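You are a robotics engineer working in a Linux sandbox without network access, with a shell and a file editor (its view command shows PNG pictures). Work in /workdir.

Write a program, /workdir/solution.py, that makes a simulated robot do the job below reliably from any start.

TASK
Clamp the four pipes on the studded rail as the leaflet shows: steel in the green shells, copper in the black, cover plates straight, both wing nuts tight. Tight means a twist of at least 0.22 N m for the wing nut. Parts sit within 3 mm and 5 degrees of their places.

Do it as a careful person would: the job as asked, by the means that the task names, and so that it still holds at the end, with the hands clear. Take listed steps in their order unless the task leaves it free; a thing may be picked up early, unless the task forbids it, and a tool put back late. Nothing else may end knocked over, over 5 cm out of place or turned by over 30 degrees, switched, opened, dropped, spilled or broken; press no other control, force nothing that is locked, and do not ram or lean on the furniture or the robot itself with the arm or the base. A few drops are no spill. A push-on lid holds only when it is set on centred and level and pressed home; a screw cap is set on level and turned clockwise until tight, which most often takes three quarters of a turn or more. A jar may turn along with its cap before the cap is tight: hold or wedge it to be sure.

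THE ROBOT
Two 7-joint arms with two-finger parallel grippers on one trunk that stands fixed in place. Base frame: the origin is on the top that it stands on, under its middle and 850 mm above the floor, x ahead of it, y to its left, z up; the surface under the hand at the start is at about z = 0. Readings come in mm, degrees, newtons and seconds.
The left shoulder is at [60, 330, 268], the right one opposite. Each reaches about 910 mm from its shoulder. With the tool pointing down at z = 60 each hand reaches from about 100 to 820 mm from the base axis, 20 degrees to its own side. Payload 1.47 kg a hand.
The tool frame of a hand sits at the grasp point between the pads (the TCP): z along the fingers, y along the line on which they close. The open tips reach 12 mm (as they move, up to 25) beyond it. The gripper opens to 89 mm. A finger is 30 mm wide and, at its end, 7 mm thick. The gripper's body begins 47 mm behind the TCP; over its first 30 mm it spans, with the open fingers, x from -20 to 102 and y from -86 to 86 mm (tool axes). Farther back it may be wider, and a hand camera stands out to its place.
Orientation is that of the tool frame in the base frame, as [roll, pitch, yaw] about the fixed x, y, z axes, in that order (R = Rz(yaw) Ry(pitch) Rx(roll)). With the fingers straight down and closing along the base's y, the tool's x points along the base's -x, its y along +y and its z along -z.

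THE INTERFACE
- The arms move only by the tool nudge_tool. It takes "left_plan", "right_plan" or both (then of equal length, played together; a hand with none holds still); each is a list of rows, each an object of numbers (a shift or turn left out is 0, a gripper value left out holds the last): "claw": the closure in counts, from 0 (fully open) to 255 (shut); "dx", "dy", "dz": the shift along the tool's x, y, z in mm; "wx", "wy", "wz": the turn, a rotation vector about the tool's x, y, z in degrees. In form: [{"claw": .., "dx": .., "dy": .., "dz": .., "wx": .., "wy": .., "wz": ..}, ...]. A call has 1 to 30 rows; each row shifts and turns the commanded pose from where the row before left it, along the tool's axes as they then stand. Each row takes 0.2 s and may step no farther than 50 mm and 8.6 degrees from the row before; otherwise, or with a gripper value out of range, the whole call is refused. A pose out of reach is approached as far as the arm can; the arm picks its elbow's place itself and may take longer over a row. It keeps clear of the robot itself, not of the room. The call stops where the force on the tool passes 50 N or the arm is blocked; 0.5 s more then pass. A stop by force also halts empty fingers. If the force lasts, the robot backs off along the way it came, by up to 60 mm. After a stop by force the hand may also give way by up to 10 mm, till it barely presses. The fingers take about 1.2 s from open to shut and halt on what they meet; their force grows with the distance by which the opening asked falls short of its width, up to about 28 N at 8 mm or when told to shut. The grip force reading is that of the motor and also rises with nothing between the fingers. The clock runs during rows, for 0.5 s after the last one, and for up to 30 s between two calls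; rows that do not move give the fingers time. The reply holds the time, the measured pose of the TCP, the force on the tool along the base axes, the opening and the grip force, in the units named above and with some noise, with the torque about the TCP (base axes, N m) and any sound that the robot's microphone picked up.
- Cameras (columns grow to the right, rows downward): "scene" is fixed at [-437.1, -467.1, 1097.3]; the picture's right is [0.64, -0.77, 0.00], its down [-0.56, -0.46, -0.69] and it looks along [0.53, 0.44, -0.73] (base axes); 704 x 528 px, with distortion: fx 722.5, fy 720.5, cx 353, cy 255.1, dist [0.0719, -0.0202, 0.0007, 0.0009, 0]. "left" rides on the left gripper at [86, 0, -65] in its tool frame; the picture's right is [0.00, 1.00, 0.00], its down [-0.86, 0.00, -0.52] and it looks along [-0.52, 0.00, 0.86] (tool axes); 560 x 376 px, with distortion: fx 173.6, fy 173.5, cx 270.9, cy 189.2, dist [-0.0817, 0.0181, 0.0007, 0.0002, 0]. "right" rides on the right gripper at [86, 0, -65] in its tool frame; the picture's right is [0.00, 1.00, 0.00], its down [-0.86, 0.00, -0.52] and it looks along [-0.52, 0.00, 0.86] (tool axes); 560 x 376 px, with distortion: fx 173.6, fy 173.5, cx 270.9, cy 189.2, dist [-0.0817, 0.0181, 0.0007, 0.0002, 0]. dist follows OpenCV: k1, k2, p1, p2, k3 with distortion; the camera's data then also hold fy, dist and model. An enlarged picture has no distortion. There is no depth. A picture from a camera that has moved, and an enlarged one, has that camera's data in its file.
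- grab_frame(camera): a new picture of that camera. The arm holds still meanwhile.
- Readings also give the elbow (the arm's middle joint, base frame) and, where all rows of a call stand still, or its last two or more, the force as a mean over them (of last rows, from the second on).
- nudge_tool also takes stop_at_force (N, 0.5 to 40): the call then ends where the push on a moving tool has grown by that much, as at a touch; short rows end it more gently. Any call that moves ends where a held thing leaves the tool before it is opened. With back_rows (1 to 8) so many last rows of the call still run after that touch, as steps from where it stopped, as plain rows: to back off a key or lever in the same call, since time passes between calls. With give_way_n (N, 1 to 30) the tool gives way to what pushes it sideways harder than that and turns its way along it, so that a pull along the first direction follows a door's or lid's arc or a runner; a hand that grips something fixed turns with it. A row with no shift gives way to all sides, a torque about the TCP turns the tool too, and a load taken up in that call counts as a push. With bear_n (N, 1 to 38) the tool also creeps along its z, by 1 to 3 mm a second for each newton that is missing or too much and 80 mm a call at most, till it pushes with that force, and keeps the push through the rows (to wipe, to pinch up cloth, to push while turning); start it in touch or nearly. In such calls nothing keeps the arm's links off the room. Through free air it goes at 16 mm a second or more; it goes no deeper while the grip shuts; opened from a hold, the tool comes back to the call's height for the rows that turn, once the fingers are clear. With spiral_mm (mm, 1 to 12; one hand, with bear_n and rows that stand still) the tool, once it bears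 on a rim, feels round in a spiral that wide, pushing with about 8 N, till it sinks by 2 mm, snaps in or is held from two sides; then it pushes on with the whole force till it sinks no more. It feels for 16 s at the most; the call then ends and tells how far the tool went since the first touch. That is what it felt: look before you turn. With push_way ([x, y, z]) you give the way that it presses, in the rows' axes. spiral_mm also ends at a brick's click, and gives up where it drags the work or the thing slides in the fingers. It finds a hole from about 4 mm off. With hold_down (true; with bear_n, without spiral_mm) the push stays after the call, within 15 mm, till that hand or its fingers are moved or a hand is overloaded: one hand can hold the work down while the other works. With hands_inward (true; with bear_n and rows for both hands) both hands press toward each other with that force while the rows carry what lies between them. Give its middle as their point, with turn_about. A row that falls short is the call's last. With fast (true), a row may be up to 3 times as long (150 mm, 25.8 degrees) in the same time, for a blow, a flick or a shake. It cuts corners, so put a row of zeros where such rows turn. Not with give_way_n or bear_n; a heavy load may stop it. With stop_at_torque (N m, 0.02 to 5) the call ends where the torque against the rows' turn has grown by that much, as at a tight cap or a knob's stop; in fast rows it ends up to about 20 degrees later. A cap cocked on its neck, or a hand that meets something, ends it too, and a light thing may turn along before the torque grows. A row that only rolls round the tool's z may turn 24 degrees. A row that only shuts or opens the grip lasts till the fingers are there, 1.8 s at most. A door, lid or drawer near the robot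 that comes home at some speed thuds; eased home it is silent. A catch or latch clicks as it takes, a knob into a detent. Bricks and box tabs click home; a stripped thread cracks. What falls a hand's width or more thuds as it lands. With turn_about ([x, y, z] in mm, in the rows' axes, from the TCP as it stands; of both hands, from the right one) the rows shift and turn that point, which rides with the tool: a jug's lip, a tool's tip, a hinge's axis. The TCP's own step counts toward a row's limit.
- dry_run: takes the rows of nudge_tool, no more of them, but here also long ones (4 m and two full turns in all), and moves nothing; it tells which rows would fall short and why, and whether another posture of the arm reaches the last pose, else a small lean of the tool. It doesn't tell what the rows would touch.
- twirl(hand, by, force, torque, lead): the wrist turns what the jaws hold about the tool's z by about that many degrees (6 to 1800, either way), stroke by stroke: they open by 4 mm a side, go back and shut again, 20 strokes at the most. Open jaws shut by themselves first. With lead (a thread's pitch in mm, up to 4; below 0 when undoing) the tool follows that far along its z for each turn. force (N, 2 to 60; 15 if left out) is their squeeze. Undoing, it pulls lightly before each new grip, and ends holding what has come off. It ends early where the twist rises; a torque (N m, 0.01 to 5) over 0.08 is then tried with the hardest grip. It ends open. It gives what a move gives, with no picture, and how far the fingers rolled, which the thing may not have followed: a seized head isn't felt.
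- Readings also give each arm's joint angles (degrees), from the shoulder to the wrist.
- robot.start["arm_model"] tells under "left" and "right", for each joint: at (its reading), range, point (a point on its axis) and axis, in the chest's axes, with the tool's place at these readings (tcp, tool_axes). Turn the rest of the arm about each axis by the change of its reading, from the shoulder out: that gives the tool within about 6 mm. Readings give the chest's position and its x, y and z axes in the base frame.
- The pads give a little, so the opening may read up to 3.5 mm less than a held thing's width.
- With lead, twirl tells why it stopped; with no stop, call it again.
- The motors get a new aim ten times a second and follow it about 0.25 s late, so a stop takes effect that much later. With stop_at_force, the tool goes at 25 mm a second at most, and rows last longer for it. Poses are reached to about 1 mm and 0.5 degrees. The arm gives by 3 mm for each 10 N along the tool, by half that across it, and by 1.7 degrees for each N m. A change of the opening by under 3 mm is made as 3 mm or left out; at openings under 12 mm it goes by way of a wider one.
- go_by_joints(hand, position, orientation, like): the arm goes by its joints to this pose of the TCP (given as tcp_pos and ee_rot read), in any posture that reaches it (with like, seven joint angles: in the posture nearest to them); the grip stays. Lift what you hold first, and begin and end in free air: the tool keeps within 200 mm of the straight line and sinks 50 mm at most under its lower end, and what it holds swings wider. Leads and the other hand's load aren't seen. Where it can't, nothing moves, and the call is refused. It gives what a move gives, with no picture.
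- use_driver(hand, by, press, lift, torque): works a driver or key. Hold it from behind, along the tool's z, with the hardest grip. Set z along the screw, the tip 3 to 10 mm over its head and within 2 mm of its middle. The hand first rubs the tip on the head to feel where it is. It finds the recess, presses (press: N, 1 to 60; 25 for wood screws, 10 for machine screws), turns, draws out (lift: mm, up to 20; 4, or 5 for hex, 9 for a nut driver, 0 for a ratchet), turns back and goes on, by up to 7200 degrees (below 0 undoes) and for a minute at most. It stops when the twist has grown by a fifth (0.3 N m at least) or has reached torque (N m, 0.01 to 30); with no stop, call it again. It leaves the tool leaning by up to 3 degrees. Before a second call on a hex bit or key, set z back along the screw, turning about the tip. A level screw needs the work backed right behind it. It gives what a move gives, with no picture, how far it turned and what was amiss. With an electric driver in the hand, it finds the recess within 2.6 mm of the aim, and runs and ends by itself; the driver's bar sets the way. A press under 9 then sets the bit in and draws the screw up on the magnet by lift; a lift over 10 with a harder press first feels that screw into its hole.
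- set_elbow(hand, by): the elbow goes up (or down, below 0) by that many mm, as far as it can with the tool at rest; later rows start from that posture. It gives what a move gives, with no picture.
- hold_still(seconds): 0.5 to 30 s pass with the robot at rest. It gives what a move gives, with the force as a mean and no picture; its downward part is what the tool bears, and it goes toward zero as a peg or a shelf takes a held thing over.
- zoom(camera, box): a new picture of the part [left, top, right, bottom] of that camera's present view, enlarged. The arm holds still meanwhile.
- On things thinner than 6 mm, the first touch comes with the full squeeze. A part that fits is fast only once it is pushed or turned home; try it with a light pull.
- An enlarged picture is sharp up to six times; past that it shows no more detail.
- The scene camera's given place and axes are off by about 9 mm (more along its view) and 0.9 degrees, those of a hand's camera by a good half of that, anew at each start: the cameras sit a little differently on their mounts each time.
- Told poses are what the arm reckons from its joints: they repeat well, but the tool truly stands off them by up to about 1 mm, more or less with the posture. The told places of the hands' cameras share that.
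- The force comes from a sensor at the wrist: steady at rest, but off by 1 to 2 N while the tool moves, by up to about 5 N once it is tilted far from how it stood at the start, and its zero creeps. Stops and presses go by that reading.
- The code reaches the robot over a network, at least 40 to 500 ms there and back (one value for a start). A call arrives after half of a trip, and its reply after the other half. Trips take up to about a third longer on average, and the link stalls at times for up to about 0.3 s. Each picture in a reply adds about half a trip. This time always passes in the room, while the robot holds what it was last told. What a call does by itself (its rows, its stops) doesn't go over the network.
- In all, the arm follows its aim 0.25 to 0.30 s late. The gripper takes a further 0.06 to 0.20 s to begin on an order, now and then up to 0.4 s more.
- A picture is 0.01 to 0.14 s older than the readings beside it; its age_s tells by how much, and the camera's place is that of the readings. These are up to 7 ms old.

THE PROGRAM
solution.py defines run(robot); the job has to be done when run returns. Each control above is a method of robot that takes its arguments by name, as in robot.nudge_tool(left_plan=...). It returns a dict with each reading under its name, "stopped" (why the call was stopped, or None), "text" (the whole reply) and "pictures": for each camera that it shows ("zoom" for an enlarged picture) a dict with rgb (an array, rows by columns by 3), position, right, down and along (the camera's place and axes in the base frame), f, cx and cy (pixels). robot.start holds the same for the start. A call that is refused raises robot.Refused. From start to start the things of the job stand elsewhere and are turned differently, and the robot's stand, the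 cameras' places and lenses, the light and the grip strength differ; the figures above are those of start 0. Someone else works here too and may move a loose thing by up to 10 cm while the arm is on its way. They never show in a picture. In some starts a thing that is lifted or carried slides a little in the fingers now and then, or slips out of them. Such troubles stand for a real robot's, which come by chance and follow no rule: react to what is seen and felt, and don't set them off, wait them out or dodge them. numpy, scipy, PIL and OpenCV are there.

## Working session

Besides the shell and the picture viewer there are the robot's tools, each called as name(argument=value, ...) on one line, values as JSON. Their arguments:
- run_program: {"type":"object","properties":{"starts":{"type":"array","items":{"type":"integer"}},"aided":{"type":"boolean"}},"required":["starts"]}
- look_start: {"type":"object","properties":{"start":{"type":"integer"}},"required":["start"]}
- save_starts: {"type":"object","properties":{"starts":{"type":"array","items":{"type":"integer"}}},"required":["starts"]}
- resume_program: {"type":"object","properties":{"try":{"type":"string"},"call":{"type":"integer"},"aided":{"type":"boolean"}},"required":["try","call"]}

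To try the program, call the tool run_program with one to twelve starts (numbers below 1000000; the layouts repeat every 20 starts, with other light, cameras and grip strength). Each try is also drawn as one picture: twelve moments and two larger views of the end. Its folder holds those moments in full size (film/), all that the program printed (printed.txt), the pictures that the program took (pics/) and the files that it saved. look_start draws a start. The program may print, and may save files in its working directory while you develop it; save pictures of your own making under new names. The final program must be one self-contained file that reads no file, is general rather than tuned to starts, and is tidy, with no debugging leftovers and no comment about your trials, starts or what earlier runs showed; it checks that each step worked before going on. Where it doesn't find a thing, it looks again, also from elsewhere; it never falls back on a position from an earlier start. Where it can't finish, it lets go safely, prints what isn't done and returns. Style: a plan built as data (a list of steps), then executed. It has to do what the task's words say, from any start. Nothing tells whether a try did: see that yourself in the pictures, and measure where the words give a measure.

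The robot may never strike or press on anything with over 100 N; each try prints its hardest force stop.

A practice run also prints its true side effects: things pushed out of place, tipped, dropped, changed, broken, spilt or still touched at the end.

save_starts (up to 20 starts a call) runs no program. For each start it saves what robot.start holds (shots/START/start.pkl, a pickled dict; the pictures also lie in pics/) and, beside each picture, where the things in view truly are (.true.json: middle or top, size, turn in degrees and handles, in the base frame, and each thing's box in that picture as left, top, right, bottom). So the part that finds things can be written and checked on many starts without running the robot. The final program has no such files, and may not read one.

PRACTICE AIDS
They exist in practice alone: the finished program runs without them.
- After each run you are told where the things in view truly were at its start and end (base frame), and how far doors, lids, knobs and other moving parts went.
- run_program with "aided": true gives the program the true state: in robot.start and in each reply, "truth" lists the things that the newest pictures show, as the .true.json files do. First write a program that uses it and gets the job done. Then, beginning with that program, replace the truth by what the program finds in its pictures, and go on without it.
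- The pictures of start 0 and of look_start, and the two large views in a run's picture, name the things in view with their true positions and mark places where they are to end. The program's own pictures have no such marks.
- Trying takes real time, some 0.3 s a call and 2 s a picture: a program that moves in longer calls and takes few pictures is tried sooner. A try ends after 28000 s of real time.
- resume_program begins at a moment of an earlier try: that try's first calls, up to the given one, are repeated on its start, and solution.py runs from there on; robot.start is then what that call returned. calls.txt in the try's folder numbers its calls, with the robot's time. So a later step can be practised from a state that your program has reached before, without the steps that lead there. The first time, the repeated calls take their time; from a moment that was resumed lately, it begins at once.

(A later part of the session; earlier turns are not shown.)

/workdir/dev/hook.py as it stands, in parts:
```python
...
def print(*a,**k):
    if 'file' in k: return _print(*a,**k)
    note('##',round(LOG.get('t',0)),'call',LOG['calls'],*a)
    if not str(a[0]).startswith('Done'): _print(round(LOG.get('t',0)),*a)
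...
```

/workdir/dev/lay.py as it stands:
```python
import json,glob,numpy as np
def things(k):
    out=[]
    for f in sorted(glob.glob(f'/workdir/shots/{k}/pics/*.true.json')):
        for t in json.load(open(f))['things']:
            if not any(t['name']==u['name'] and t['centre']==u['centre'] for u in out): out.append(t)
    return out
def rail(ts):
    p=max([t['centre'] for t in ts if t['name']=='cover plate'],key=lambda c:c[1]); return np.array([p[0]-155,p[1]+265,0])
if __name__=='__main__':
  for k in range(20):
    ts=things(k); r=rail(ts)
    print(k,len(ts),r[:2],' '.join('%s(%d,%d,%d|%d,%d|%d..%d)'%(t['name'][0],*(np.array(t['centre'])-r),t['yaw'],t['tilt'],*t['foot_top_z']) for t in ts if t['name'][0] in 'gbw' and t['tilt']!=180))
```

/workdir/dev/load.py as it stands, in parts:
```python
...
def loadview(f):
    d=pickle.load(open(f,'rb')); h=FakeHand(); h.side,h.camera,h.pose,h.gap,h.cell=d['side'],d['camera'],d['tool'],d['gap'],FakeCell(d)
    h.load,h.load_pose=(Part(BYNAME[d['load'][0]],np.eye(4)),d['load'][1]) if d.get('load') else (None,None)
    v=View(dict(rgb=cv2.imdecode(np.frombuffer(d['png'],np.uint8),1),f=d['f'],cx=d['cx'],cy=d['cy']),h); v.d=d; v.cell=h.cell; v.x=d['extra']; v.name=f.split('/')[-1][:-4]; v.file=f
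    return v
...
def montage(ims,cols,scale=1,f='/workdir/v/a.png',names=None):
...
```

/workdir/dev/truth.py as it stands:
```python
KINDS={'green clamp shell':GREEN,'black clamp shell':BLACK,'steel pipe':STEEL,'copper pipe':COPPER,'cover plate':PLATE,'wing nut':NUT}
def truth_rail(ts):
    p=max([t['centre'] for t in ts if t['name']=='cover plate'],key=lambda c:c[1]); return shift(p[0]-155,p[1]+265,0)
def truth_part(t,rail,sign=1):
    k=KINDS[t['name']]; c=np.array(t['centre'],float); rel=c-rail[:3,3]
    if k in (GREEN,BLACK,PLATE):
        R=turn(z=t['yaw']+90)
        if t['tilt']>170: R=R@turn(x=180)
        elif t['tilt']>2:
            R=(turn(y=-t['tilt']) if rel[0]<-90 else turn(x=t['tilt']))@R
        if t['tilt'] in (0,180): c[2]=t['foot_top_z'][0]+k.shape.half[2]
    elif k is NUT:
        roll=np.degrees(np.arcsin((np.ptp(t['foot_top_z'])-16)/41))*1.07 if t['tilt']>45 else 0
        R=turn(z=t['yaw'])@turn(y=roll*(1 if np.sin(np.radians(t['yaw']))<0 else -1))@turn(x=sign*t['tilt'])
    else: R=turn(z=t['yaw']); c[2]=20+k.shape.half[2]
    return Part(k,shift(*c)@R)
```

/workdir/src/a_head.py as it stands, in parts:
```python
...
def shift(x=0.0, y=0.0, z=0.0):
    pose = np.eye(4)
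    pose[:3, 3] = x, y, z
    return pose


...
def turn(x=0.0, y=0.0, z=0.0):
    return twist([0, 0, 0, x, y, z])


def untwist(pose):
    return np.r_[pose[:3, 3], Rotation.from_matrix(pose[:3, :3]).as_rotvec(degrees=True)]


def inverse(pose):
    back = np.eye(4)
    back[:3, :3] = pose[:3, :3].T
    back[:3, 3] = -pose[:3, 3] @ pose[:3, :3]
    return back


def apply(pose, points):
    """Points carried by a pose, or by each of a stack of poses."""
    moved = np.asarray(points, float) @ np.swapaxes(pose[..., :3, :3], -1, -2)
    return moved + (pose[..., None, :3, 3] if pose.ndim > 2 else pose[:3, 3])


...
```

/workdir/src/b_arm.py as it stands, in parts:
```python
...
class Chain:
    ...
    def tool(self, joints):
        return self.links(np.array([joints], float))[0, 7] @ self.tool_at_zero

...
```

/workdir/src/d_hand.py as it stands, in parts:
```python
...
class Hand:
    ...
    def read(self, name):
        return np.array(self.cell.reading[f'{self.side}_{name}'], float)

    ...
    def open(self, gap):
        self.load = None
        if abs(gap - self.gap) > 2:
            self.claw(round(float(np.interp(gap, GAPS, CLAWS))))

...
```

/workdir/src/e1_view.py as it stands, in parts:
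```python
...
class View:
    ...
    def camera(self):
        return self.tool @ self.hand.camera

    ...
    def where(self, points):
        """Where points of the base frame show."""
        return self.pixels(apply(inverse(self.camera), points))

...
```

```bash
cd /workdir; sed -n 128,332p runs/050_start203/log.txt | cut -c1-210 | grep -v "   cap \|rail \[" | head -150
```

```text
 take 256 steel pipe [ 56.1 300.2  32.5] left stage w 25.0 o 41 at [ 0.   0.  -7.8] lean 0 -> 0 goal [ 85.5 279.8  72. ] tip 0
  identify v078_remeasure-l-steel [ 56. 300.  32.] -> [ 56.1 300.4  32.5] yaw -0.8 up [ 0. -0.  1.] q 0.76 err [ 0.4 -0.7 -0.5] (yaw 180.0 tilt 7)
  gap 24.8 force [0.8 1.4 0.2] [-0.1  0.  -0.8  0.   0.2  0. ]
  in hand 78 [0. 0. 0.] [0. 0. 0.] gap 24.8 err [ 0.4 -0.  -0.5] (yaw 180.0 tilt 7)
  in hand 78 [0. 0. 0.] [0. 0. 0.] gap 24.8 err [-0.2  0.5  0.3] (yaw -177.0 tilt 7)
  release at [ 85.4 280.2  46.7] [ 0.1 -0.1 -1.9]
## 396 call 268 LAID steel pipe 85 280 3
  identify v080_discover-l-steel [ 55. 301.  32.] -> [ 52.3 305.9  32.5] yaw 3.4 up [ 0. -0.  1.] q 0.00 err [-33.4  32.9  -7.5] (yaw 180.0 tilt 23)
  locate steel pipe [ 94.4 271.1  30. ] 0.0 -> [ 85.7 273.6  38.7] yaw -0.1 pitch 0.7 q 1.54 err [-0.   0.6 -1.3] (yaw 180.0 tilt 23)
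 rake 278 steel pipe [ 55.6 245.6  32.5] left by [-120.    0.   -0.] tool z [ 0.11 -0.58 -0.8 ] y [ 0.03  0.81 -0.58] end [179.2 240.2  44.3] [ 0.11 -0.58 -0.8 ] 
    move 283 {'stop_at_force': 3} [  1.4  -8.3 -11.8] turn 0 gap 0 F [0.2 0.6 0.6] T [-0.06  0.02 -0.02] 2.0s stopped in row 7 (left hand): the force on the tool changed by as much
  raked to [ 55.6 245.6  32.5]
  identify v087_discover-l-steel [ 55. 245.  32.] -> [ 56.3 244.7  32.5] yaw 0.2 up [ 0. -0.  1.] q 0.75 err [ 0.6 -0.3  0.5] (yaw 180.0 tilt 0)
  identify v088_discover-l-steel [ 55. 301.  32.] -> [ 58.  289.6  32.5] yaw -4.3 up [ 0. -0.  1.] q 0.00 err [-27.7  16.5  -7.5] (yaw 180.0 tilt 23)
 rake 290 steel pipe [ 56.3 244.7  32.5] left by [-150.   -1.   -0.] tool z [-0.04 -0.67 -0.74] y [ 0.98  0.13 -0.18] end [171.5 237.1  48. ] [-0.04 -0.67 -0.74] 
    move 296 {'stop_at_force': 3} [ -0.7 -10.4 -11.1] turn 0 gap 0 F [-0.4  1.   0.9] T [-0.09  0.01  0.01] 2.0s stopped in row 7 (left hand): the force on the tool changed by as much
  raked to [ 56.3 244.7  32.5]
  identify v090_discover-l-steel [ 55. 245.  32.] -> [ 55.7 246.4  32.5] yaw -0.1 up [ 0. -0.  1.] q 0.27 err [-0.   1.3  0.5] (yaw 180.0 tilt 0)
  identify v091_discover-l-steel [ 55. 301.  32.] -> [ 43.8 296.6  32.5] yaw -3.6 up [ 0. -0.  1.] q 0.00 err [-42.   23.5  -7.5] (yaw 180.0 tilt 23)
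 rake 304 steel pipe [ 85.7 273.6  38.7] left by [30. -0.  0.] tool z [ 0.13  0.05 -0.99] y [-0.98 -0.12 -0.13] end [-34.6 283.7  44.1] [ 0.13  0.05 -0.99] 
  raked to [103.6 273.4  38.4]
  identify v093_discover-l-steel [ 55. 301.  32.] -> [ 53.8 294.6  32.5] yaw -2.6 up [ 0. -0.  1.] q 0.00 err [-1.9 49.5  0.5] (yaw 180.0 tilt 0)
  locate steel pipe [116.2 269.5  30. ] 0.0 -> [117.8 273.9  22.8] yaw -0.2 pitch 7.5 q 1.15 err [  4.1   0.9 -17.2] (yaw -180.0 tilt 22)
 take 328 steel pipe [ 55.7 246.4  32.5] left FINAL w 25.0 o 41 at [ 1.   0.  -3.6] lean 15 -> 15 goal [ 24.   -0.  134.1] tip 0
  identify v099_remeasure-l-steel [ 56. 246.  32.] -> [ 55.7 245.4  32.5] yaw -0.3 up [ 0. -0.  1.] q 1.12 err [-0.   0.3  0.5] (yaw 180.0 tilt 0)
    move 334 {'stop_at_force': 5} [  3.5   0.4 -13.6] turn 0 gap 41 F [ 0.4 -0.6  1.9] T [0.08 0.08 0.  ] 1.7s stopped in row 6 (left hand): the force on the tool changed by as much
## 506 call 335 far steel pipe: the fingers did not get hold of the steel pipe
 take 335 steel pipe [ 55.7 245.4  32.5] left FINAL w 25.0 o 41 at [ 1.   0.  -3.6] lean 15 -> 15 goal [ 24.   -0.  134.1] tip 0
  identify v100_remeasure-l-steel [ 56. 245.  32.] -> [ 55.6 245.1  32.5] yaw -0.4 up [ 0. -0.  1.] q 0.44 err [-0.2  0.   0.5] (yaw 180.0 tilt 0)
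    move 343 {'stop_at_force': 5} [  4.1  -0.2 -13.8] turn -0 gap 41 F [-0.5 -0.3  1.6] T [0.09 0.08 0.03] 1.7s stopped in row 5 (left hand): the force on the tool changed by as much
## 523 call 344 far steel pipe: the fingers did not get hold of the steel pipe
 take 344 steel pipe [ 55.6 245.1  32.5] left FINAL w 25.0 o 41 at [ 1.   0.  -3.6] lean 15 -> 15 goal [ 24.   -0.  134.1] tip 0
  identify v101_remeasure-l-steel [ 56. 245.  32.] -> [ 55.7 245.1  32.5] yaw -0.4 up [ 0. -0.  1.] q 0.47 err [-0.   0.   0.5] (yaw 180.0 tilt 0)
    move 348 {'stop_at_force': 5} [  3.4   0.4 -12.6] turn -0 gap 41 F [-0.4 -1.2  2.6] T [0.1  0.09 0.03] 1.7s stopped in row 6 (left hand): the force on the tool changed by as much
## 529 call 349 far steel pipe: the fingers did not get hold of the steel pipe
 take 349 steel pipe [ 55.7 245.1  32.5] left FINAL w 25.0 o 41 at [ 1.   0.  -3.6] lean 15 -> 15 goal [ 24.   -0.  134.1] tip 0
  identify v102_remeasure-l-steel [ 56. 245.  32.] -> [ 55.6 245.1  32.5] yaw -0.4 up [ 0. -0.  1.] q 1.18 err [-0.2  0.   0.5] (yaw 180.0 tilt 0)
    move 354 {'stop_at_force': 5} [  3.9   0.3 -13.9] turn 0 gap 41 F [ 0.  -0.5  1.3] T [0.11 0.1  0.02] 1.8s stopped in row 6 (left hand): the force on the tool changed by as much
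## 541 call 355 far steel pipe: the fingers did not get hold of the steel pipe
 take 355 steel pipe [ 55.6 245.1  32.5] left FINAL w 25.0 o 41 at [-16.    0.   -1.7] lean 15 -> 15 goal [ 24.   -0.  134.1] tip 0
  identify v103_remeasure-l-steel [ 56. 245.  32.] -> [ 55.8 245.1  32.5] yaw -0.4 up [ 0. -0.  1.] q 0.45 err [0.1 0.  0.5] (yaw 180.0 tilt 0)
    move 361 {'stop_at_force': 5} [ -3.2   0.  -12.3] turn 0 gap 41 F [-0.8 -0.4  0.7] T [0.04 0.02 0.  ] 1.6s stopped in row 5 (left hand): the force on the tool changed by as much
## 553 call 362 far steel pipe: the fingers did not get hold of the steel pipe
 take 362 steel pipe [ 55.8 245.1  32.5] left FINAL w 25.0 o 41 at [-16.    0.   -1.7] lean 15 -> 15 goal [ 24.   -0.  134.1] tip 0
  identify v104_remeasure-l-steel [ 56. 245.  32.] -> [ 55.8 244.4  32.5] yaw -0.6 up [ 0. -0.  1.] q 0.48 err [ 0.1 -0.7  0.5] (yaw 180.0 tilt 0)
    move 366 {'stop_at_force': 5} [ -4.2  -0.4 -12.3] turn 0 gap 41 F [-1.  -0.5  0.8] T [0.03 0.03 0.02] 1.6s stopped in row 5 (left hand): the force on the tool changed by as much
## 560 call 367 far steel pipe: the fingers did not get hold of the steel pipe
 take 367 steel pipe [117.8 273.9  22.8] left FINAL w 25.0 o 41 at [100.    0.   -7.8] lean 7 -> 0 goal [ 24.   -0.  134.1] tip 0
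  identify v105_remeasure-l-steel [118. 274.  23.] -> [102.5 274.3  20.8] yaw -0.5 up [0.13 0.   0.99] q 0.44 err [-10.2   1.3 -19.2] (yaw -180.0 tilt 25)
## 566 call 370 far steel pipe: the steel pipe needs another grip
 take 371 steel pipe [ 55.8 244.4  32.5] left FINAL w 25.0 o 33 at [-0.5  0.  -1.8] lean 15 -> 15 goal [ 24.   -0.  134.1] tip 0
  identify v106_remeasure-l-steel [ 56. 244.  32.] -> [ 56.1 245.2  32.5] yaw -0.4 up [ 0. -0.  1.] q 0.85 err [0.4 0.2 0.5] (yaw 180.0 tilt 0)
    move 377 {'stop_at_force': 5} [ -2.1   0.3 -10.4] turn -0 gap 33 F [-0.4 -0.2  0.4] T [ 0.02  0.05 -0.01] 1.5s stopped in row 5 (left hand): the force on the tool changed by as much
## 576 call 378 far steel pipe: the fingers did not get hold of the steel pipe
 take 378 steel pipe [102.5 274.3  20.8] left FINAL w 25.0 o 41 at [82.3  0.  -1.8] lean 8 -> 15 goal [ 24.   -0.  134.1] tip 0
  identify v107_remeasure-l-steel [102. 274.  21.] -> [ 99.3 274.7  20.3] yaw -0.5 up [0.13 0.   0.99] q 0.53 err [-13.4   1.6 -19.7] (yaw -180.0 tilt 25)
## 582 call 382 far steel pipe: the steel pipe needs another grip
## 584 call 383 far steel pipe: no steel pipe can be taken
  identify v109_discover-l-steel [ 55. 245.  32.] -> [ 56.6 244.7  32.5] yaw -0.4 up [ 0. -0.  1.] q 0.55 err [ 0.8 -0.3  0.5] (yaw 180.0 tilt 0)
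  identify v110_discover-l-steel [ 55. 301.  32.] -> [ 61.8 302.9  32.5] yaw -2.8 up [ 0. -0.  1.] q 0.00 err [ 6.  57.9  0.5] (yaw 180.0 tilt 0)
  locate steel pipe [103.2 274.2  30. ] 0.0 -> [112.1 272.7  38.2] yaw 0.0 pitch 6.8 q 1.51 err [ 0.4 -0.3 -1.8] (yaw -180.0 tilt 25)
 take 395 steel pipe [112.1 272.7  38.2] left FINAL w 25.0 o 41 at [82.3  0.  -1.8] lean 8 -> 15 goal [ 24.   -0.  134.1] tip 0
  identify v116_remeasure-l-steel [112. 273.  38.] -> [109.9 272.7  37.9] yaw 0.0 up [0.12 0.   0.99] q 0.55 err [-1.8 -0.3 -2.1] (yaw -180.0 tilt 25)
  gap 25.3 force [ 0.2 -0.1 -0.1] [-0.   0.   0.2  0.  -0.1  0. ]
  in hand 116 [0. 0. 0.] [0. 0. 0.] gap 25.3 err [-1.8 -0.7 -2.1] (yaw 179.0 tilt 25)
    move 405 {} [  4.7  -9.1 -99.1] turn 0 gap 25 F [ 0.3 -1.3  1.4] T [ 0.05  0.02 -0.01] 1.3s stopped (left hand): the force on the tool passed its limit at 50 N (t
## 624 call 405 far steel pipe: the left arm did not get there: stopped (left hand): the force on the tool passed its limit at 50 N (the readings are from after the stop); the commanded pose is now the measured
    move 408 {} [  25.6  -53.8 -217.7] turn 2 gap 25 F [ 0.  -0.2 -1.5] T [-0.02  0.   -0.02] 1.6s stopped (left hand): the force on the tool passed its limit at 50 N (t
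    move 409 {'stop_at_force': 4.0} [0.3 0.3 0.1] turn -0 gap 25 F [ 0.1 -0.3 -2. ] T [ 0.03 -0.01 -0.01] 1.1s stopped in row 3 (left hand): the force on the tool changed by as much
  release at [141.5 300.7 165.3] [ 0.1 -0.3 -2. ]
  identify v118_discover-l-steel [ 55. 301.  32.] -> [ 45.8 302.9  32.5] yaw -0.3 up [ 0. -0.  1.] q 0.05 err [-9.9 57.9  0.5] (yaw 180.0 tilt 0)
  locate steel pipe [241.6 290.8  30. ] 168.0 -> [242.  289.8  23.8] yaw 168.0 pitch 0.0 q 0.53 err [  6.3  -6.3 -50.2] (yaw 172.0 tilt 33)
 take 421 steel pipe [ 56.6 244.7  32.5] left FINAL w 25.0 o 41 at [-1.   0.  -3.7] lean 15 -> 15 goal [ 24.   -0.  134.1] tip 0
  identify v124_remeasure-l-steel [ 57. 245.  32.] -> [ 56.1 245.1  32.5] yaw -0.6 up [ 0. -0.  1.] q 1.01 err [0.4 0.  0.5] (yaw 180.0 tilt 0)
  gap 24.8 force [-0.4 -0.5  0. ] [ 1.   0.  -0.6  0.  -0.1  0. ]
  in hand 124 [0. 0. 0.] [0. 0. 0.] gap 24.8 err [0.4 0.2 0.5] (yaw 180.0 tilt 0)
  in hand 124 [0. 0. 0.] [0. 0. 0.] gap 24.8 err [ 0.3 -0.8  0.8] (yaw 90.0 tilt 0)
    move 435 {'bear_n': 6} [  0.2   0.  -12. ] turn 0 gap 25 F [ 1.5 -0.3  4.7] T [ 0.14  0.05 -0.01] 3.3s 
  release at [ 23.2  -0.2 134.2] [ 1.5 -0.3  4.7]
  on rail v125_measuremounted-l-steel [-0.4 -0.8  0.   0.   0.   0.4] q 1.62 err [-0.2  0.1  0.1] (yaw 90.0 tilt 0)
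 take 439 steel pipe [242.  289.8  23.8] left FINAL w 25.0 o 41 at [ 0.   0.  -7.8] lean 0 -> 0 goal [-24.    0.  134.1] tip 0
  identify v126_remeasure-l-steel [242. 290.  24.] -> [241.  290.5  23.8] yaw 168.7 up [0. 0. 1.] q 0.04 err [  5.2  -5.6 -50.2] (yaw 172.0 tilt 33)
## 675 call 444 near steel pipe: the steel pipe is not where it was
  identify v128_discover-l-steel [ 55. 245.  32.] -> [ 56.1 237.7  32.5] yaw 1.2 up [ 0. -0.  1.] q 0.07 err [-179.6  -58.3  -41.5] (yaw 172.0 tilt 33)
  identify v129_discover-l-steel [ 55. 301.  32.] -> [ 56.6 300.9  32.5] yaw 1.7 up [ 0. -0.  1.] q 0.04 err [-179.1    4.9  -41.5] (yaw 172.0 tilt 33)
  locate steel pipe [240.5 288.9  30. ] 168.0 -> [240.5 287.9  22. ] yaw 168.0 pitch 0.0 q 0.32 err [  4.7  -8.1 -52. ] (yaw 172.0 tilt 33)
 take 455 steel pipe [240.5 287.9  22. ] left FINAL w 25.0 o 41 at [ 0.   0.  -7.8] lean 0 -> 0 goal [-24.    0.  134.1] tip 0
  identify v135_remeasure-l-steel [240. 288.  22.] -> [237.8 289.9  22. ] yaw 167.8 up [0. 0. 1.] q 0.03 err [  2.1  -6.2 -52. ] (yaw 172.0 tilt 33)
## 686 call 457 near steel pipe: the steel pipe is not where it was
  identify v137_discover-l-steel [ 55. 245.  32.] -> [ 55.1 237.4  32.5] yaw -4.6 up [ 0. -0.  1.] q 0.00 err [-180.6  -58.6  -41.5] (yaw 172.0 tilt 33)
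  identify v138_discover-l-steel [ 55. 301.  32.] -> [ 56.2 300.9  32.5] yaw 1.1 up [ 0. -0.  1.] q 0.00 err [-179.5    4.8  -41.5] (yaw 172.0 tilt 33)
  locate steel pipe [236.  280.6  30. ] 165.0 -> [238.9 277.4  28.8] yaw 165.0 pitch 0.0 q 0.65 err [  3.2 -18.7 -45.2] (yaw 172.0 tilt 33)
 take 468 steel pipe [238.9 277.4  28.8] left FINAL w 25.0 o 41 at [ 0.   0.  -7.8] lean 0 -> 0 goal [-24.    0.  134.1] tip 0
  identify v144_remeasure-l-steel [239. 277.  29.] -> [235.8 279.8  28.8] yaw 163.2 up [0. 0. 1.] q 0.03 err [  9.1  -8.3 -42.2] (yaw 164.0 tilt 29)
## 700 call 471 near steel pipe: the steel pipe is not where it was
  identify v146_discover-l-steel [ 55. 245.  32.] -> [ 55.2 243.2  32.5] yaw 0.4 up [ 0. -0.  1.] q 0.05 err [-171.5  -44.8  -38.5] (yaw 164.0 tilt 29)
  identify v147_discover-l-steel [ 55. 301.  32.] -> [ 55.7 299.9  32.5] yaw 1.1 up [ 0. -0.  1.] q 0.04 err [-171.    11.9  -38.5] (yaw 164.0 tilt 29)
  locate steel pipe [216.5 280.5  30. ] 159.0 -> [227.6 275.   24.5] yaw 159.0 pitch 0.0 q 0.20 err [  0.9 -13.1 -46.5] (yaw 164.0 tilt 29)
  identify v154_discover-l-steel [ 55. 245.  32.] -> [ 53.9 236.4  32.5] yaw -4.8 up [ 0. -0.  1.] q 0.00 err [-172.8  -51.7  -38.5] (yaw 164.0 tilt 29)
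  identify v155_discover-l-steel [ 55. 301.  32.] -> [ 65.  306.6  32.5] yaw 3.4 up [ 0. -0.  1.] q 0.01 err [-161.7   18.5  -38.5] (yaw 164.0 tilt 29)
  locate steel pipe [220.8 262.3  30. ] 150.0 -> [220.4 260.9  24.5] yaw 150.0 pitch 0.0 q 0.47 err [ -6.4 -27.2 -46.5] (yaw 164.0 tilt 29)
 take 494 steel pipe [220.4 260.9  24.5] left FINAL w 25.0 o 33 at [-1.   0.  -3.7] lean 15 -> 15 goal [-24.    0.  134.1] tip 0
  identify v161_remeasure-l-steel [220. 261.  24.] -> [217.7 258.   24.5] yaw 148.5 up [0. 0. 1.] q 0.47 err [ -9.  -30.1 -46.5] (yaw 164.0 tilt 29)
    move 498 {'stop_at_force': 7} [ 0.  -0.7 -2.2] turn 0 gap 32 F [ 0.  -0.2  0.5] T [ 0.03  0.04 -0.01] 1.4s stopped in row 2 (left hand): the force on the tool changed by as much
## 726 call 498 near steel pipe: the left arm did not get there: stopped in row 2 (left hand): the force on the tool changed by as much as was asked; the commanded pose now lies on the row's line, as far along 
 take 498 steel pipe [217.7 258.   24.5] left FINAL w 25.0 o 33 at [-1.   0.  -3.7] lean 15 -> 15 goal [-24.    0.  134.1] tip 0
  identify v162_remeasure-l-steel [218. 258.  24.] -> [222.  262.6  24.5] yaw 149.0 up [0. 0. 1.] q 0.11 err [ -3.7 -24.5 -46.5] (yaw 163.0 tilt 25)
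## 732 call 501 near steel pipe: the steel pipe is not where it was
  identify v164_discover-l-steel [ 55. 245.  32.] -> [ 42.5 247.8  32.5] yaw 0.9 up [ 0. -0.  1.] q 0.06 err [-183.2  -39.3  -38.5] (yaw 163.0 tilt 25)
  identify v165_discover-l-steel [ 55. 301.  32.] -> [ 42.4 302.7  32.5] yaw 3.1 up [ 0. -0.  1.] q 0.06 err [-183.3   15.6  -38.5] (yaw 163.0 tilt 25)
  locate steel pipe [223.3 283.4  30. ] 162.0 -> [229.4 282.   22.6] yaw 162.0 pitch 0.0 q 0.41 err [  3.7  -5.  -48.4] (yaw 163.0 tilt 25)
 take 513 steel pipe [229.4 282.   22.6] left FINAL w 25.0 o 41 at [ 0.   0.  -7.8] lean 0 -> 0 goal [-24.    0.  134.1] tip 0
  identify v171_remeasure-l-steel [229. 282.  23.] -> [228.8 282.2  22.6] yaw 161.7 up [0. 0. 1.] q 0.03 err [  3.1  -4.9 -48.4] (yaw 163.0 tilt 25)
## 746 call 516 near steel pipe: the steel pipe is not where it was
  identify v173_discover-l-steel [ 55. 245.  32.] -> [ 53.1 244.2  32.5] yaw 0.2 up [ 0. -0.  1.] q 0.05 err [-172.6  -42.8  -38.5] (yaw 163.0 tilt 25)
  identify v174_discover-l-steel [ 55. 301.  32.] -> [ 53.4 301.1  32.5] yaw 1.1 up [ 0. -0.  1.] q 0.05 err [-172.3   14.   -38.5] (yaw 163.0 tilt 25)
  locate steel pipe [218.8 274.9  30. ] 156.0 -> [225.6 273.1  22.6] yaw 156.0 pitch 0.0 q 0.22 err [ -0.1 -13.9 -48.4] (yaw 163.0 tilt 25)
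 take 528 steel pipe [225.6 273.1  22.6] left FINAL w 25.0 o 41 at [ 0.   0.  -7.8] lean 0 -> 0 goal [-24.    0.  134.1] tip 0
  identify v180_remeasure-l-steel [226. 273.  23.] -> [219.6 264.9  22.6] yaw 155.7 up [0. 0. 1.] q 0.03 err [ -3.1  -9.2 -46.4] (yaw 160.0 tilt 45)
## 759 call 531 near steel pipe: the steel pipe is not where it was
  identify v182_discover-l-steel [ 55. 245.  32.] -> [ 57.1 249.4  32.5] yaw 0.1 up [ 0. -0.  1.] q 0.00 err [-165.6  -24.7  -36.5] (yaw 160.0 tilt 45)
  identify v183_discover-l-steel [ 55. 301.  32.] -> [ 51.9 297.9  32.5] yaw -1.3 up [ 0. -0.  1.] q 0.00 err [-170.8   23.9  -36.5] (yaw 160.0 tilt 45)
  locate steel pipe [223.9 270.7  30. ] 159.0 -> [225.3 268.6  22.6] yaw 159.0 pitch 0.0 q 0.59 err [  2.5  -5.5 -46.4] (yaw 160.0 tilt 45)
 take 543 steel pipe [225.3 268.6  22.6] left FINAL w 25.0 o 41 at [-1.   0.  -3.7] lean 15 -> 15 goal [-24.    0.  134.1] tip 0
  identify v189_remeasure-l-steel [225. 269.  23.] -> [225.3 267.3  22.6] yaw 159.2 up [0. 0. 1.] q 0.85 err [  2.6  -6.7 -46.4] (yaw 160.0 tilt 45)
## 786 call 551 near steel pipe: the fingers did not get hold of the steel pipe
 take 552 steel pipe [225.3 267.3  22.6] left FINAL w 25.0 o 33 at [-1.   0.  -3.7] lean 15 -> 15 goal [-24.    0.  134.1] tip 0
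  identify v190_remeasure-l-steel [225. 267.  23.] -> [226.4 269.9  22.6] yaw 157.5 up [0. 0. 1.] q 0.08 err [  6.7   5.9 -45.4] (yaw 153.0 tilt 61)
## 795 call 556 near steel pipe: the steel pipe is not where it was
  identify v192_discover-l-steel [ 55. 245.  32.] -> [ 60.5 252.2  32.5] yaw 3.6 up [ 0. -0.  1.] q 0.00 err [-159.3  -11.9  -35.5] (yaw 153.0 tilt 61)
  identify v193_discover-l-steel [ 55. 301.  32.] -> [ 64.9 296.6  32.5] yaw -0.8 up [ 0. -0.  1.] q 0.01 err [-154.8   32.5  -35.5] (yaw 153.0 tilt 61)
  locate steel pipe [213.1 249.4  30. ] 147.0 -> [218.7 252.8  25.9] yaw 147.5 pitch -1.1 q 0.60 err [ -1.  -11.2 -42.1] (yaw 153.0 tilt 61)
 take 569 steel pipe [218.7 252.8  25.9] left FINAL w 25.0 o 41 at [14.6  0.  -3.6] lean 16 -> 15 goal [-24.    0.  134.1] tip 0
  identify v199_remeasure-l-steel [219. 253.  26.] -> [216.8 249.3  26. ] yaw 147.8 up [-0.02  0.    1.  ] q 0.58 err [ -2.9 -14.8 -42. ] (yaw 153.0 tilt 61)
    move 574 {'stop_at_force': 5} [ 1.3 -1.5 -7.4] turn -0 gap 40 F [0.6 0.2 0.4] T [ 0.04  0.06 -0.02] 1.3s stopped in row 4 (left hand): the force on the tool changed by as much
## 817 call 575 near steel pipe: the fingers did not get hold of the steel pipe
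 take 576 steel pipe [216.8 249.3  26. ] left FINAL w 25.0 o 33 at [14.6  0.  -3.6] lean 16 -> 15 goal [-24.    0.  134.1] tip 0
  identify v200_remeasure-l-steel [217. 249.  26.] -> [214.8 251.2  25.9] yaw 142.3 up [-0.02 -0.    1.  ] q 0.11 err [ -3.9  -5.8 -32.1] (yaw 146.0 tilt 52)
## 825 call 580 near steel pipe: the steel pipe is not where it was
  identify v202_discover-l-steel [ 55. 245.  32.] -> [ 65.9 243.9  32.5] yaw 0.2 up [ 0. -0.  1.] q 0.00 err [-152.8  -13.2  -25.5] (yaw 146.0 tilt 52)
  identify v203_discover-l-steel [ 55. 301.  32.] -> [ 40.2 303.6  32.5] yaw -0.4 up [ 0. -0.  1.] q 0.00 err [-178.5   46.5  -25.5] (yaw 146.0 tilt 52)
  locate steel pipe [220.7 262.8  30. ] 150.0 -> [217.8 257.6  57.9] yaw 146.6 pitch -18.1 q 1.67 err [-1.   0.6 -0.1] (yaw 146.0 tilt 52)
 take 593 steel pipe [217.8 257.6  57.9] left FINAL w 25.0 o 41 at [ 0.   0.  -7.8] lean 18 -> 0 goal [-24.    0.  134.1] tip 0
  identify v209_remeasure-l-steel [218. 258.  58.] -> [218.3 257.1  58.2] yaw 146.8 up [-0.32 -0.01  0.95] q 0.75 err [-0.5  0.   0.2] (yaw 146.0 tilt 52)
  gap 24.8 force [0.2 0.  0.6] [-0.9  0.  -0.4  0.  -0.1  0. ]
  in hand 209 [0. 0. 0.] [0. 0. 0.] gap 24.8 err [-0.4  0.1  0.2] (yaw 146.0 tilt 52)
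  in hand 209 [0. 0. 0.] [0. 0. 0.] gap 24.8 err [-0.6  0.4 -0.3] (yaw 90.0 tilt 49)
    move 606 {'bear_n': 6} [  0.2  -0.3 -11.8] turn -0 gap 25 F [1.2 0.  4.3] T [ 0.06  0.01 -0.01] 3.2s 
  release at [-24.3  -0.7 133.8] [1.2 0.  4.3]
  on rail v210_measuremounted-l-steel [ 0.4  0.6  0.  -0.  -0.   0.1] q 1.51 err [-0.5  0.6  0.1] (yaw 90.0 tilt 49)
```

```bash
cd /workdir; cat > /tmp/t_loc2.py <<'EOF'
exec(open('/workdir/dev/load.py').read())
run='runs/050_start203'
vs=[loadview(glob.glob(run+'/v%03d_*'%n)[0]) for n in (95,96,97,98)]
print([ (t['name'],t['centre'],t['yaw'],t['tilt'],t.get('size')) for t in (vs[3].d['truth']['things'] if isinstance(vs[3].d['truth'],dict) else vs[3].d['truth']) if 'steel' in t['name']])
B=vs[0].cell.board
print(B[:3,3],np.degrees(np.arctan2(B[1,0],B[0,0])))
for v in vs: print(v.name,(v.camera[:3,3]-B[:3,3]).round(1),v.camera[:3,2].round(2),v.focal,v.size)
P=shift(*B[:3,3])@shift(113.7,273,40)@turn(y=-7)
ims=[]
for v in vs:
    im=cv2.resize(v.rgb,None,fx=1,fy=1)
    for x in CAPS:
        ring=apply(P,[(x,*p) for p in arc(0,0,12.5,count=37)])
        for p in v.where(ring): cv2.circle(im,tuple(np.round(p).astype(int)),1,(255,0,255),-1)
    ims.append(im)
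montage(ims,2,1)
EOF
python3 /tmp/t_loc2.py
```

```text
[('steel pipe', [349.0, 423.0, 40.0], -180.0, 22, [220.0, 25.0, 25.0]), ('steel pipe', [291.0, 395.0, 32.0], 180.0, 0, [220.0, 25.0, 25.0])]
[235.28 149.93   0.  ] -0.0909195030586759
v095_viewcaps-l [ 30.6 293.7 312.7] [ 0.44  0.26 -0.86] 700.9 [560 375]
v096_viewcaps-l [ 30.6 293.7 312.7] [ 0.44  0.26 -0.86] 980.7 [560 375]
v097_viewcaps-l [121.9 293.1 312.8] [ 0.44  0.26 -0.86] 572.7 [560 375]
v098_viewcaps-l [121.9 293.1 312.8] [ 0.44  0.26 -0.86] 859.5 [560 375]
```

View /workdir/v/a.png

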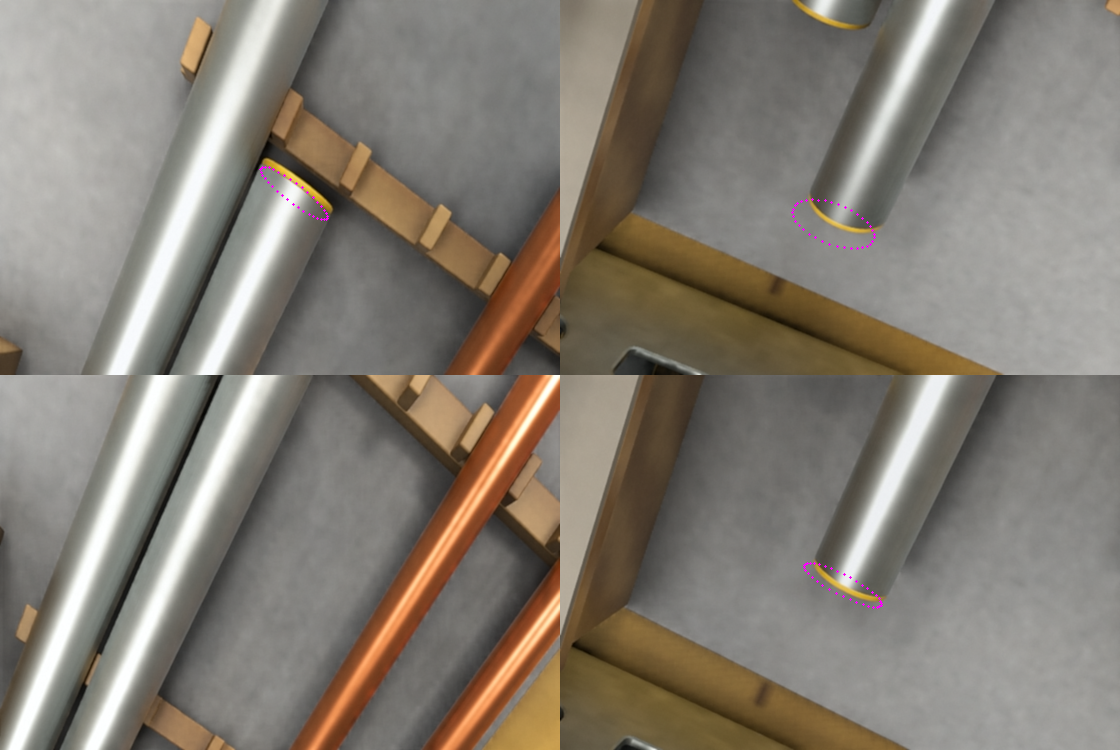

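```bash
cd /workdir; cat > /tmp/t_loc3.py <<'EOF'
exec(open('/workdir/dev/load.py').read())
run='runs/050_start203'
for n in list(range(92,100))+list(range(111,117)):
    v=loadview(glob.glob(run+'/v%03d_*'%n)[0]); T=v.d['truth']; T=T['things'] if isinstance(T,dict) else T
    print(v.name,v.d['call'],[(t['centre'],t['yaw'],t['tilt']) for t in T if 'steel' in t['name']],(v.camera[:3,3]-v.cell.board[:3,3]).round(1),v.camera[:3,2].round(2))
EOF
python3 /tmp/t_loc3.py; grep -n "^32[0-9] " runs/050_start203/moves.txt | cut -c1-220; sed -n 153,160p runs/050_start203/log.txt | cut -c1-200; grep -n "camera" runs/050_start203/log.txt
```

```text
v092_survey-l 320 [([349.0, 423.0, 40.0], -180.0, 22), ([291.0, 395.0, 32.0], 180.0, 0)] [ 30.6 293.7 312.7] [ 0.44  0.26 -0.86]
v093_discover-l-steel 321 [([349.0, 423.0, 40.0], -180.0, 22), ([291.0, 395.0, 32.0], 180.0, 0)] [ 30.6 293.7 312.7] [ 0.44  0.26 -0.86]
v094_likelyfits-l-steel 322 [([349.0, 423.0, 40.0], -180.0, 22), ([291.0, 395.0, 32.0], 180.0, 0)] [ 30.6 293.7 312.7] [ 0.44  0.26 -0.86]
v095_viewcaps-l 323 [([349.0, 423.0, 40.0], -180.0, 22), ([291.0, 395.0, 32.0], 180.0, 0)] [ 30.6 293.7 312.7] [ 0.44  0.26 -0.86]
v096_viewcaps-l 324 [([349.0, 423.0, 40.0], -180.0, 22), ([291.0, 395.0, 32.0], 180.0, 0)] [ 30.6 293.7 312.7] [ 0.44  0.26 -0.86]
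v097_viewcaps-l 326 [([349.0, 423.0, 40.0], -180.0, 22), ([291.0, 395.0, 32.0], 180.0, 0)] [121.9 293.1 312.8] [ 0.44  0.26 -0.86]
v098_viewcaps-l 327 [([349.0, 423.0, 40.0], -180.0, 22), ([291.0, 395.0, 32.0], 180.0, 0)] [121.9 293.1 312.8] [ 0.44  0.26 -0.86]
v099_remeasure-l-steel 332 [([349.0, 423.0, 40.0], -180.0, 22), ([291.0, 395.0, 32.0], 180.0, 0)] [-58.8 249.1 149.4] [ 0.72  0.01 -0.7 ]
v111_likelyfits-l-steel 389 [([348.0, 423.0, 40.0], -180.0, 25), ([291.0, 395.0, 32.0], 180.0, 0)] [235.  274.7 290.5] [-0.51 -0.01 -0.86]
v112_viewcaps-l 390 [([347.0, 423.0, 40.0], -180.0, 25), ([291.0, 395.0, 32.0], 180.0, 0)] [235.  274.7 290.5] [-0.51 -0.01 -0.86]
v113_viewcaps-l 391 [([347.0, 423.0, 40.0], -180.0, 25), ([291.0, 395.0, 32.0], 180.0, 0)] [235.  274.7 290.5] [-0.51 -0.01 -0.86]
v114_viewcaps-l 393 [([347.0, 423.0, 40.0], -180.0, 25), ([291.0, 395.0, 32.0], 180.0, 0)] [145.2 274.2 290.2] [-0.51 -0.01 -0.86]
v115_viewcaps-l 394 [([347.0, 423.0, 40.0], -180.0, 25), ([291.0, 395.0, 32.0], 180.0, 0)] [145.2 274.2 290.2] [-0.51 -0.01 -0.86]
v116_remeasure-l-steel 398 [([347.0, 423.0, 40.0], -180.0, 25), ([291.0, 395.0, 32.0], 180.0, 0)] [295.  270.  180.5] [-0.63 -0.01 -0.78]
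229:325 490 l nudge [  57.  -42.  -63.  125.  -37.   80. -140.] [428.1 480.1 256.1] 49.9 [ 0.  -0.1  0. ] -0.02 
230:328 492 l nudge [  40.  -57.  -49.  138.  -39.   88. -139.] [336.4 479.8 256.6] 49.9 [ 0.2 -0.3 -0.3] -0.01 
231:329 494 l nudge [  41.  -56.  -49.  138.  -39.   88. -139.] [336.8 480.  256.5] 41.3 [ 0.1 -0.2  0.1] -0.01 
  identify v093_discover-l-steel [ 55. 301.  32.] -> [ 53.8 294.6  32.5] yaw -2.6 up [ 0. -0.  1.] q 0.00 err [-1.9 49.5  0.5] (yaw 180.0 tilt 0)
   cap ['v095_viewcaps-l', 'v097_viewcaps-l'] [-43.3 -13.4 -40. ] q 0.00
   cap ['v096_viewcaps-l', 'v098_viewcaps-l'] [-0.9  3.   6.2] q 0.58
   cap ['v095_viewcaps-l', 'v097_viewcaps-l'] [-7.2 -2.6 -8.8] q 0.00
   cap ['v096_viewcaps-l', 'v098_viewcaps-l'] [1.6 1.  0.8] q 1.15
  locate steel pipe [116.2 269.5  30. ] 0.0 -> [117.8 273.9  22.8] yaw -0.2 pitch 7.5 q 1.15 err [  4.1   0.9 -17.2] (yaw -180.0 tilt 22)
 take 328 steel pipe [ 55.7 246.4  32.5] left FINAL w 25.0 o 41 at [ 1.   0.  -3.6] lean 15 -> 15 goal [ 24.   -0.  134.1] tip 0
  identify v099_remeasure-l-steel [ 56. 246.  32.] -> [ 55.7 245.4  32.5] yaw -0.3 up [ 0. -0.  1.] q 1.12 err [-0.   0.3  0.5] (yaw 180.0 tilt 0)
1:  camera right [-2.   4.9 -0.4  0.1 -0.   0.2]
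2:  camera left [ 3.1  0.4 10.4  0.2  0.3 -0.4]
```

```bash
cd /workdir; ls runs/050_start203/ | grep -v "^v\|^s[0-9]" ; ls runs/050_start203/pics | sed -n 185,210p; grep -n "^31[5-9] \|^32[0-9] " runs/050_start203/calls.txt | cut -c1-250;  grep -n "^31[5-9] " runs/050_start203/moves.txt | cut -c1-200
```

```text
calls.txt
film
film.png
log.txt
moves.txt
pics
printed.txt
solution.py
151_zoom.json
151_zoom.png
166_zoom.json
166_zoom.png
167_zoom.json
167_zoom.png
168_zoom.json
168_zoom.png
169_zoom.json
169_zoom.png
170_zoom.json
170_zoom.png
172_zoom.json
172_zoom.png
173_zoom.json
173_zoom.png
187_zoom.json
187_zoom.png
188_zoom.json
188_zoom.png
189_zoom.json
189_zoom.png
190_zoom.json
190_zoom.png
191_zoom.json
191_zoom.png
315:315 486.2 s zoom
316:316 486.4 s zoom
317:317 486.6 s zoom
318:318 488.1 s zoom
319:319 488.2 s zoom
320:320 490.1 s nudge_tool
321:321 490.2 s zoom
322:322 490.4 s zoom
323:323 492.1 s nudge_tool
324:324 494.0 s nudge_tool
325:325 498.2 s go_by_joints
326:326 500.7 s go_by_joints
327:327 500.8 s zoom
328:328 503.2 s nudge_tool
329:329 504.9 s nudge_tool
224:315 477 l nudge [ 15. -35. -32. 159. 154. -46. 101.] [216.6 428.9 132.6] 0.0 [-0.1  0.1  0.3] -0.01 
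225:316 479 l nudge [ 15. -34. -32. 159. 154. -46. 101.] [216.6 428.9 132.3] 49.9 [ 0.3 -0.1  0.5] -0.01 
226:317 481 l go_by [ 22. -40. -34. 147.  89.   4.  24.] [503.8 468.7 360.4] 49.9 [ 1.2 -0.5  1.4] 0.05 
227:318 484 l go_by [ 33. -49. -39. 135.  23.  52. -52.] [455.2 323.4 438.3] 49.9 [0.6 0.6 0.8] -0.11 
228:319 486 l go_by [  41.  -57.  -49.  138.  -40.   88. -140.] [337.  480.6 256.1] 49.9 [ 0.2 -0.1  0.2] 0.0 
```

```bash
cd /workdir; cat > /tmp/t_loc4.py <<'EOF'
exec(open('/workdir/dev/load.py').read())
run='runs/050_start203'
fs=sorted(glob.glob(run+'/pics/*_zoom.json'))
for n in (92,95,96,97,98,112,113,114,115):
    v=loadview(glob.glob(run+'/v%03d_*'%n)[0])
    for f in fs:
        j=json.load(open(f))
        if abs(j['f']-v.focal)<0.01 and abs(j['cx']-v.centre[0])<0.01 and np.linalg.norm(np.array(j['position'])-v.camera[:3,3])<30:
            C=np.eye(4); C[:3,:3]=Rotation.from_matrix(np.array([j['right'],j['down'],j['along']]).T).as_matrix(); C[:3,3]=j['position']
            print(v.name,f[-14:],untwist(inverse(v.tool@CAMERA)@C),untwist(inverse(CAMERA)@v.hand.camera),untwist(inverse(DOWN)@turn(z=-30)@v.tool)[3:],{k:j[k] for k in j if k not in('position','right','down','along')})
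EOF
python3 /tmp/t_loc4.py
```

```text
v092_survey-l /361_zoom.json [ 0.08  0.43  0.61  0.11 -0.08 -0.07] [ 3.03  0.71 10.27  0.39  0.34 -0.55] [0.1 0.  0.3] {'f': 271.7, 'cx': 331.8, 'cy': 292.3, 'age_s': 0.044}
v095_viewcaps-l /364_zoom.json [-0.14  0.47  0.52  0.13 -0.02 -0.12] [ 3.03  0.71 10.27  0.39  0.34 -0.55] [0.1 0.  0.3] {'f': 700.9, 'cx': 308.5, 'cy': 726.8, 'age_s': 0.043}
v096_viewcaps-l /366_zoom.json [-0.23  0.43  0.5   0.13 -0.03 -0.12] [ 3.03  0.71 10.27  0.39  0.34 -0.55] [0.1 0.  0.3] {'f': 980.7, 'cx': 644.3, 'cy': 224.5, 'age_s': 0.046}
v097_viewcaps-l /368_zoom.json [ 0.92  0.01  0.3   0.08 -0.05 -0.03] [ 3.03  0.71 10.27  0.39  0.34 -0.55] [0.1 0.1 0.2] {'f': 572.7, 'cx': 162.9, 'cy': 688.0, 'age_s': 0.019}
v098_viewcaps-l /369_zoom.json [ 0.97 -0.06  0.25  0.06 -0.05 -0.03] [ 3.03  0.71 10.27  0.39  0.34 -0.55] [0.1 0.1 0.2] {'f': 859.5, 'cx': 505.0, 'cy': 430.8, 'age_s': 0.032}
v112_viewcaps-l /435_zoom.json [-0.81 -1.14 -0.1   0.07  0.01  0.06] [ 3.03  0.71 10.27  0.39  0.34 -0.55] [   0.3    -0.06 -150.2 ] {'f': 1026.8, 'cx': 288.6, 'cy': -33.7, 'age_s': 0.02}
v113_viewcaps-l /436_zoom.json [-0.81 -1.14 -0.1   0.07  0.01  0.06] [ 3.03  0.71 10.27  0.39  0.34 -0.55] [   0.3    -0.06 -150.2 ] {'f': 730.2, 'cx': 279.5, 'cy': 541.0, 'age_s': 0.024}
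v114_viewcaps-l /438_zoom.json [-0.71 -0.88 -0.53  0.14 -0.01  0.11] [ 3.03  0.71 10.27  0.39  0.34 -0.55] [   0.3    -0.06 -150.2 ] {'f': 933.0, 'cx': 287.5, 'cy': 196.9, 'age_s': 0.039}
v115_viewcaps-l /439_zoom.json [-0.61 -0.92 -0.67  0.12 -0.03  0.12] [ 3.03  0.71 10.27  0.39  0.34 -0.55] [   0.3    -0.06 -150.2 ] {'f': 599.9, 'cx': 274.1, 'cy': 717.0, 'age_s': 0.042}
```

```bash
cd /workdir; cat > /tmp/t_told.py <<'EOF'
exec(open('/workdir/dev/load.py').read())
import re
rows=[]
for run in sorted(glob.glob('runs/050_*'))+sorted(glob.glob('runs/041_*'))[:6]:
    js=[json.load(open(f)) for f in sorted(glob.glob(run+'/pics/*_zoom.json'))]
    for line in open(run+'/log.txt'):
        m=re.match(r'\s+identify (v\d+_remeasure\S+).* q (\S+) err \[([^\]]*)\]',line)
        if not m or float(m[2])<0.4: continue
        err=np.array(m[3].split(),float)
        if np.abs(err).max()>3.5: continue
        try: d=pickle.load(open(run+'/'+m[1]+'.pkl','rb'))
        except: continue
        for j in js:
            if abs(j['f']-d['f'])<0.01 and abs(j['cx']-d['cx'])<0.01 and abs(j['cy']-d['cy'])<0.01 and np.linalg.norm(np.array(j['position'])-(d['tool']@CAMERA)[:3,3])<8:
                C=np.eye(4); C[:3,:3]=Rotation.from_matrix(np.array([j['right'],j['down'],j['along']]).T).as_matrix(); C[:3,3]=j['position']
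                T=C@inverse(CAMERA); tip=(0,0,80)
                rows.append(np.r_[err,apply(T,tip)-apply(d['tool'],tip),untwist(inverse(d['tool']@CAMERA)@C)]); break
R=np.array(rows); print(len(R)); print('mean',R.mean(0)); print('std',R.std(0))
for i in range(2): print('axis',i,'corr',np.corrcoef(R[:,i],R[:,3+i])[0,1],'std before',R[:,i].std(),'after',(R[:,i]+R[:,3+i]).std())
EOF
python3 /tmp/t_told.py
```

```text
156
mean [-0.   -0.2   0.23  0.28 -0.09 -0.5  -0.01 -0.38  0.11  0.12  0.01  0.02]
std [0.77 0.72 0.52 1.02 0.72 0.3  0.71 0.72 0.55 0.09 0.1  0.09]
axis 0 corr 0.05936469620461994 std before 0.7676929071816511 after 1.3164088742540208
axis 1 corr 0.2136014467582762 std before 0.7238093558137012 after 1.1249856500953725
```

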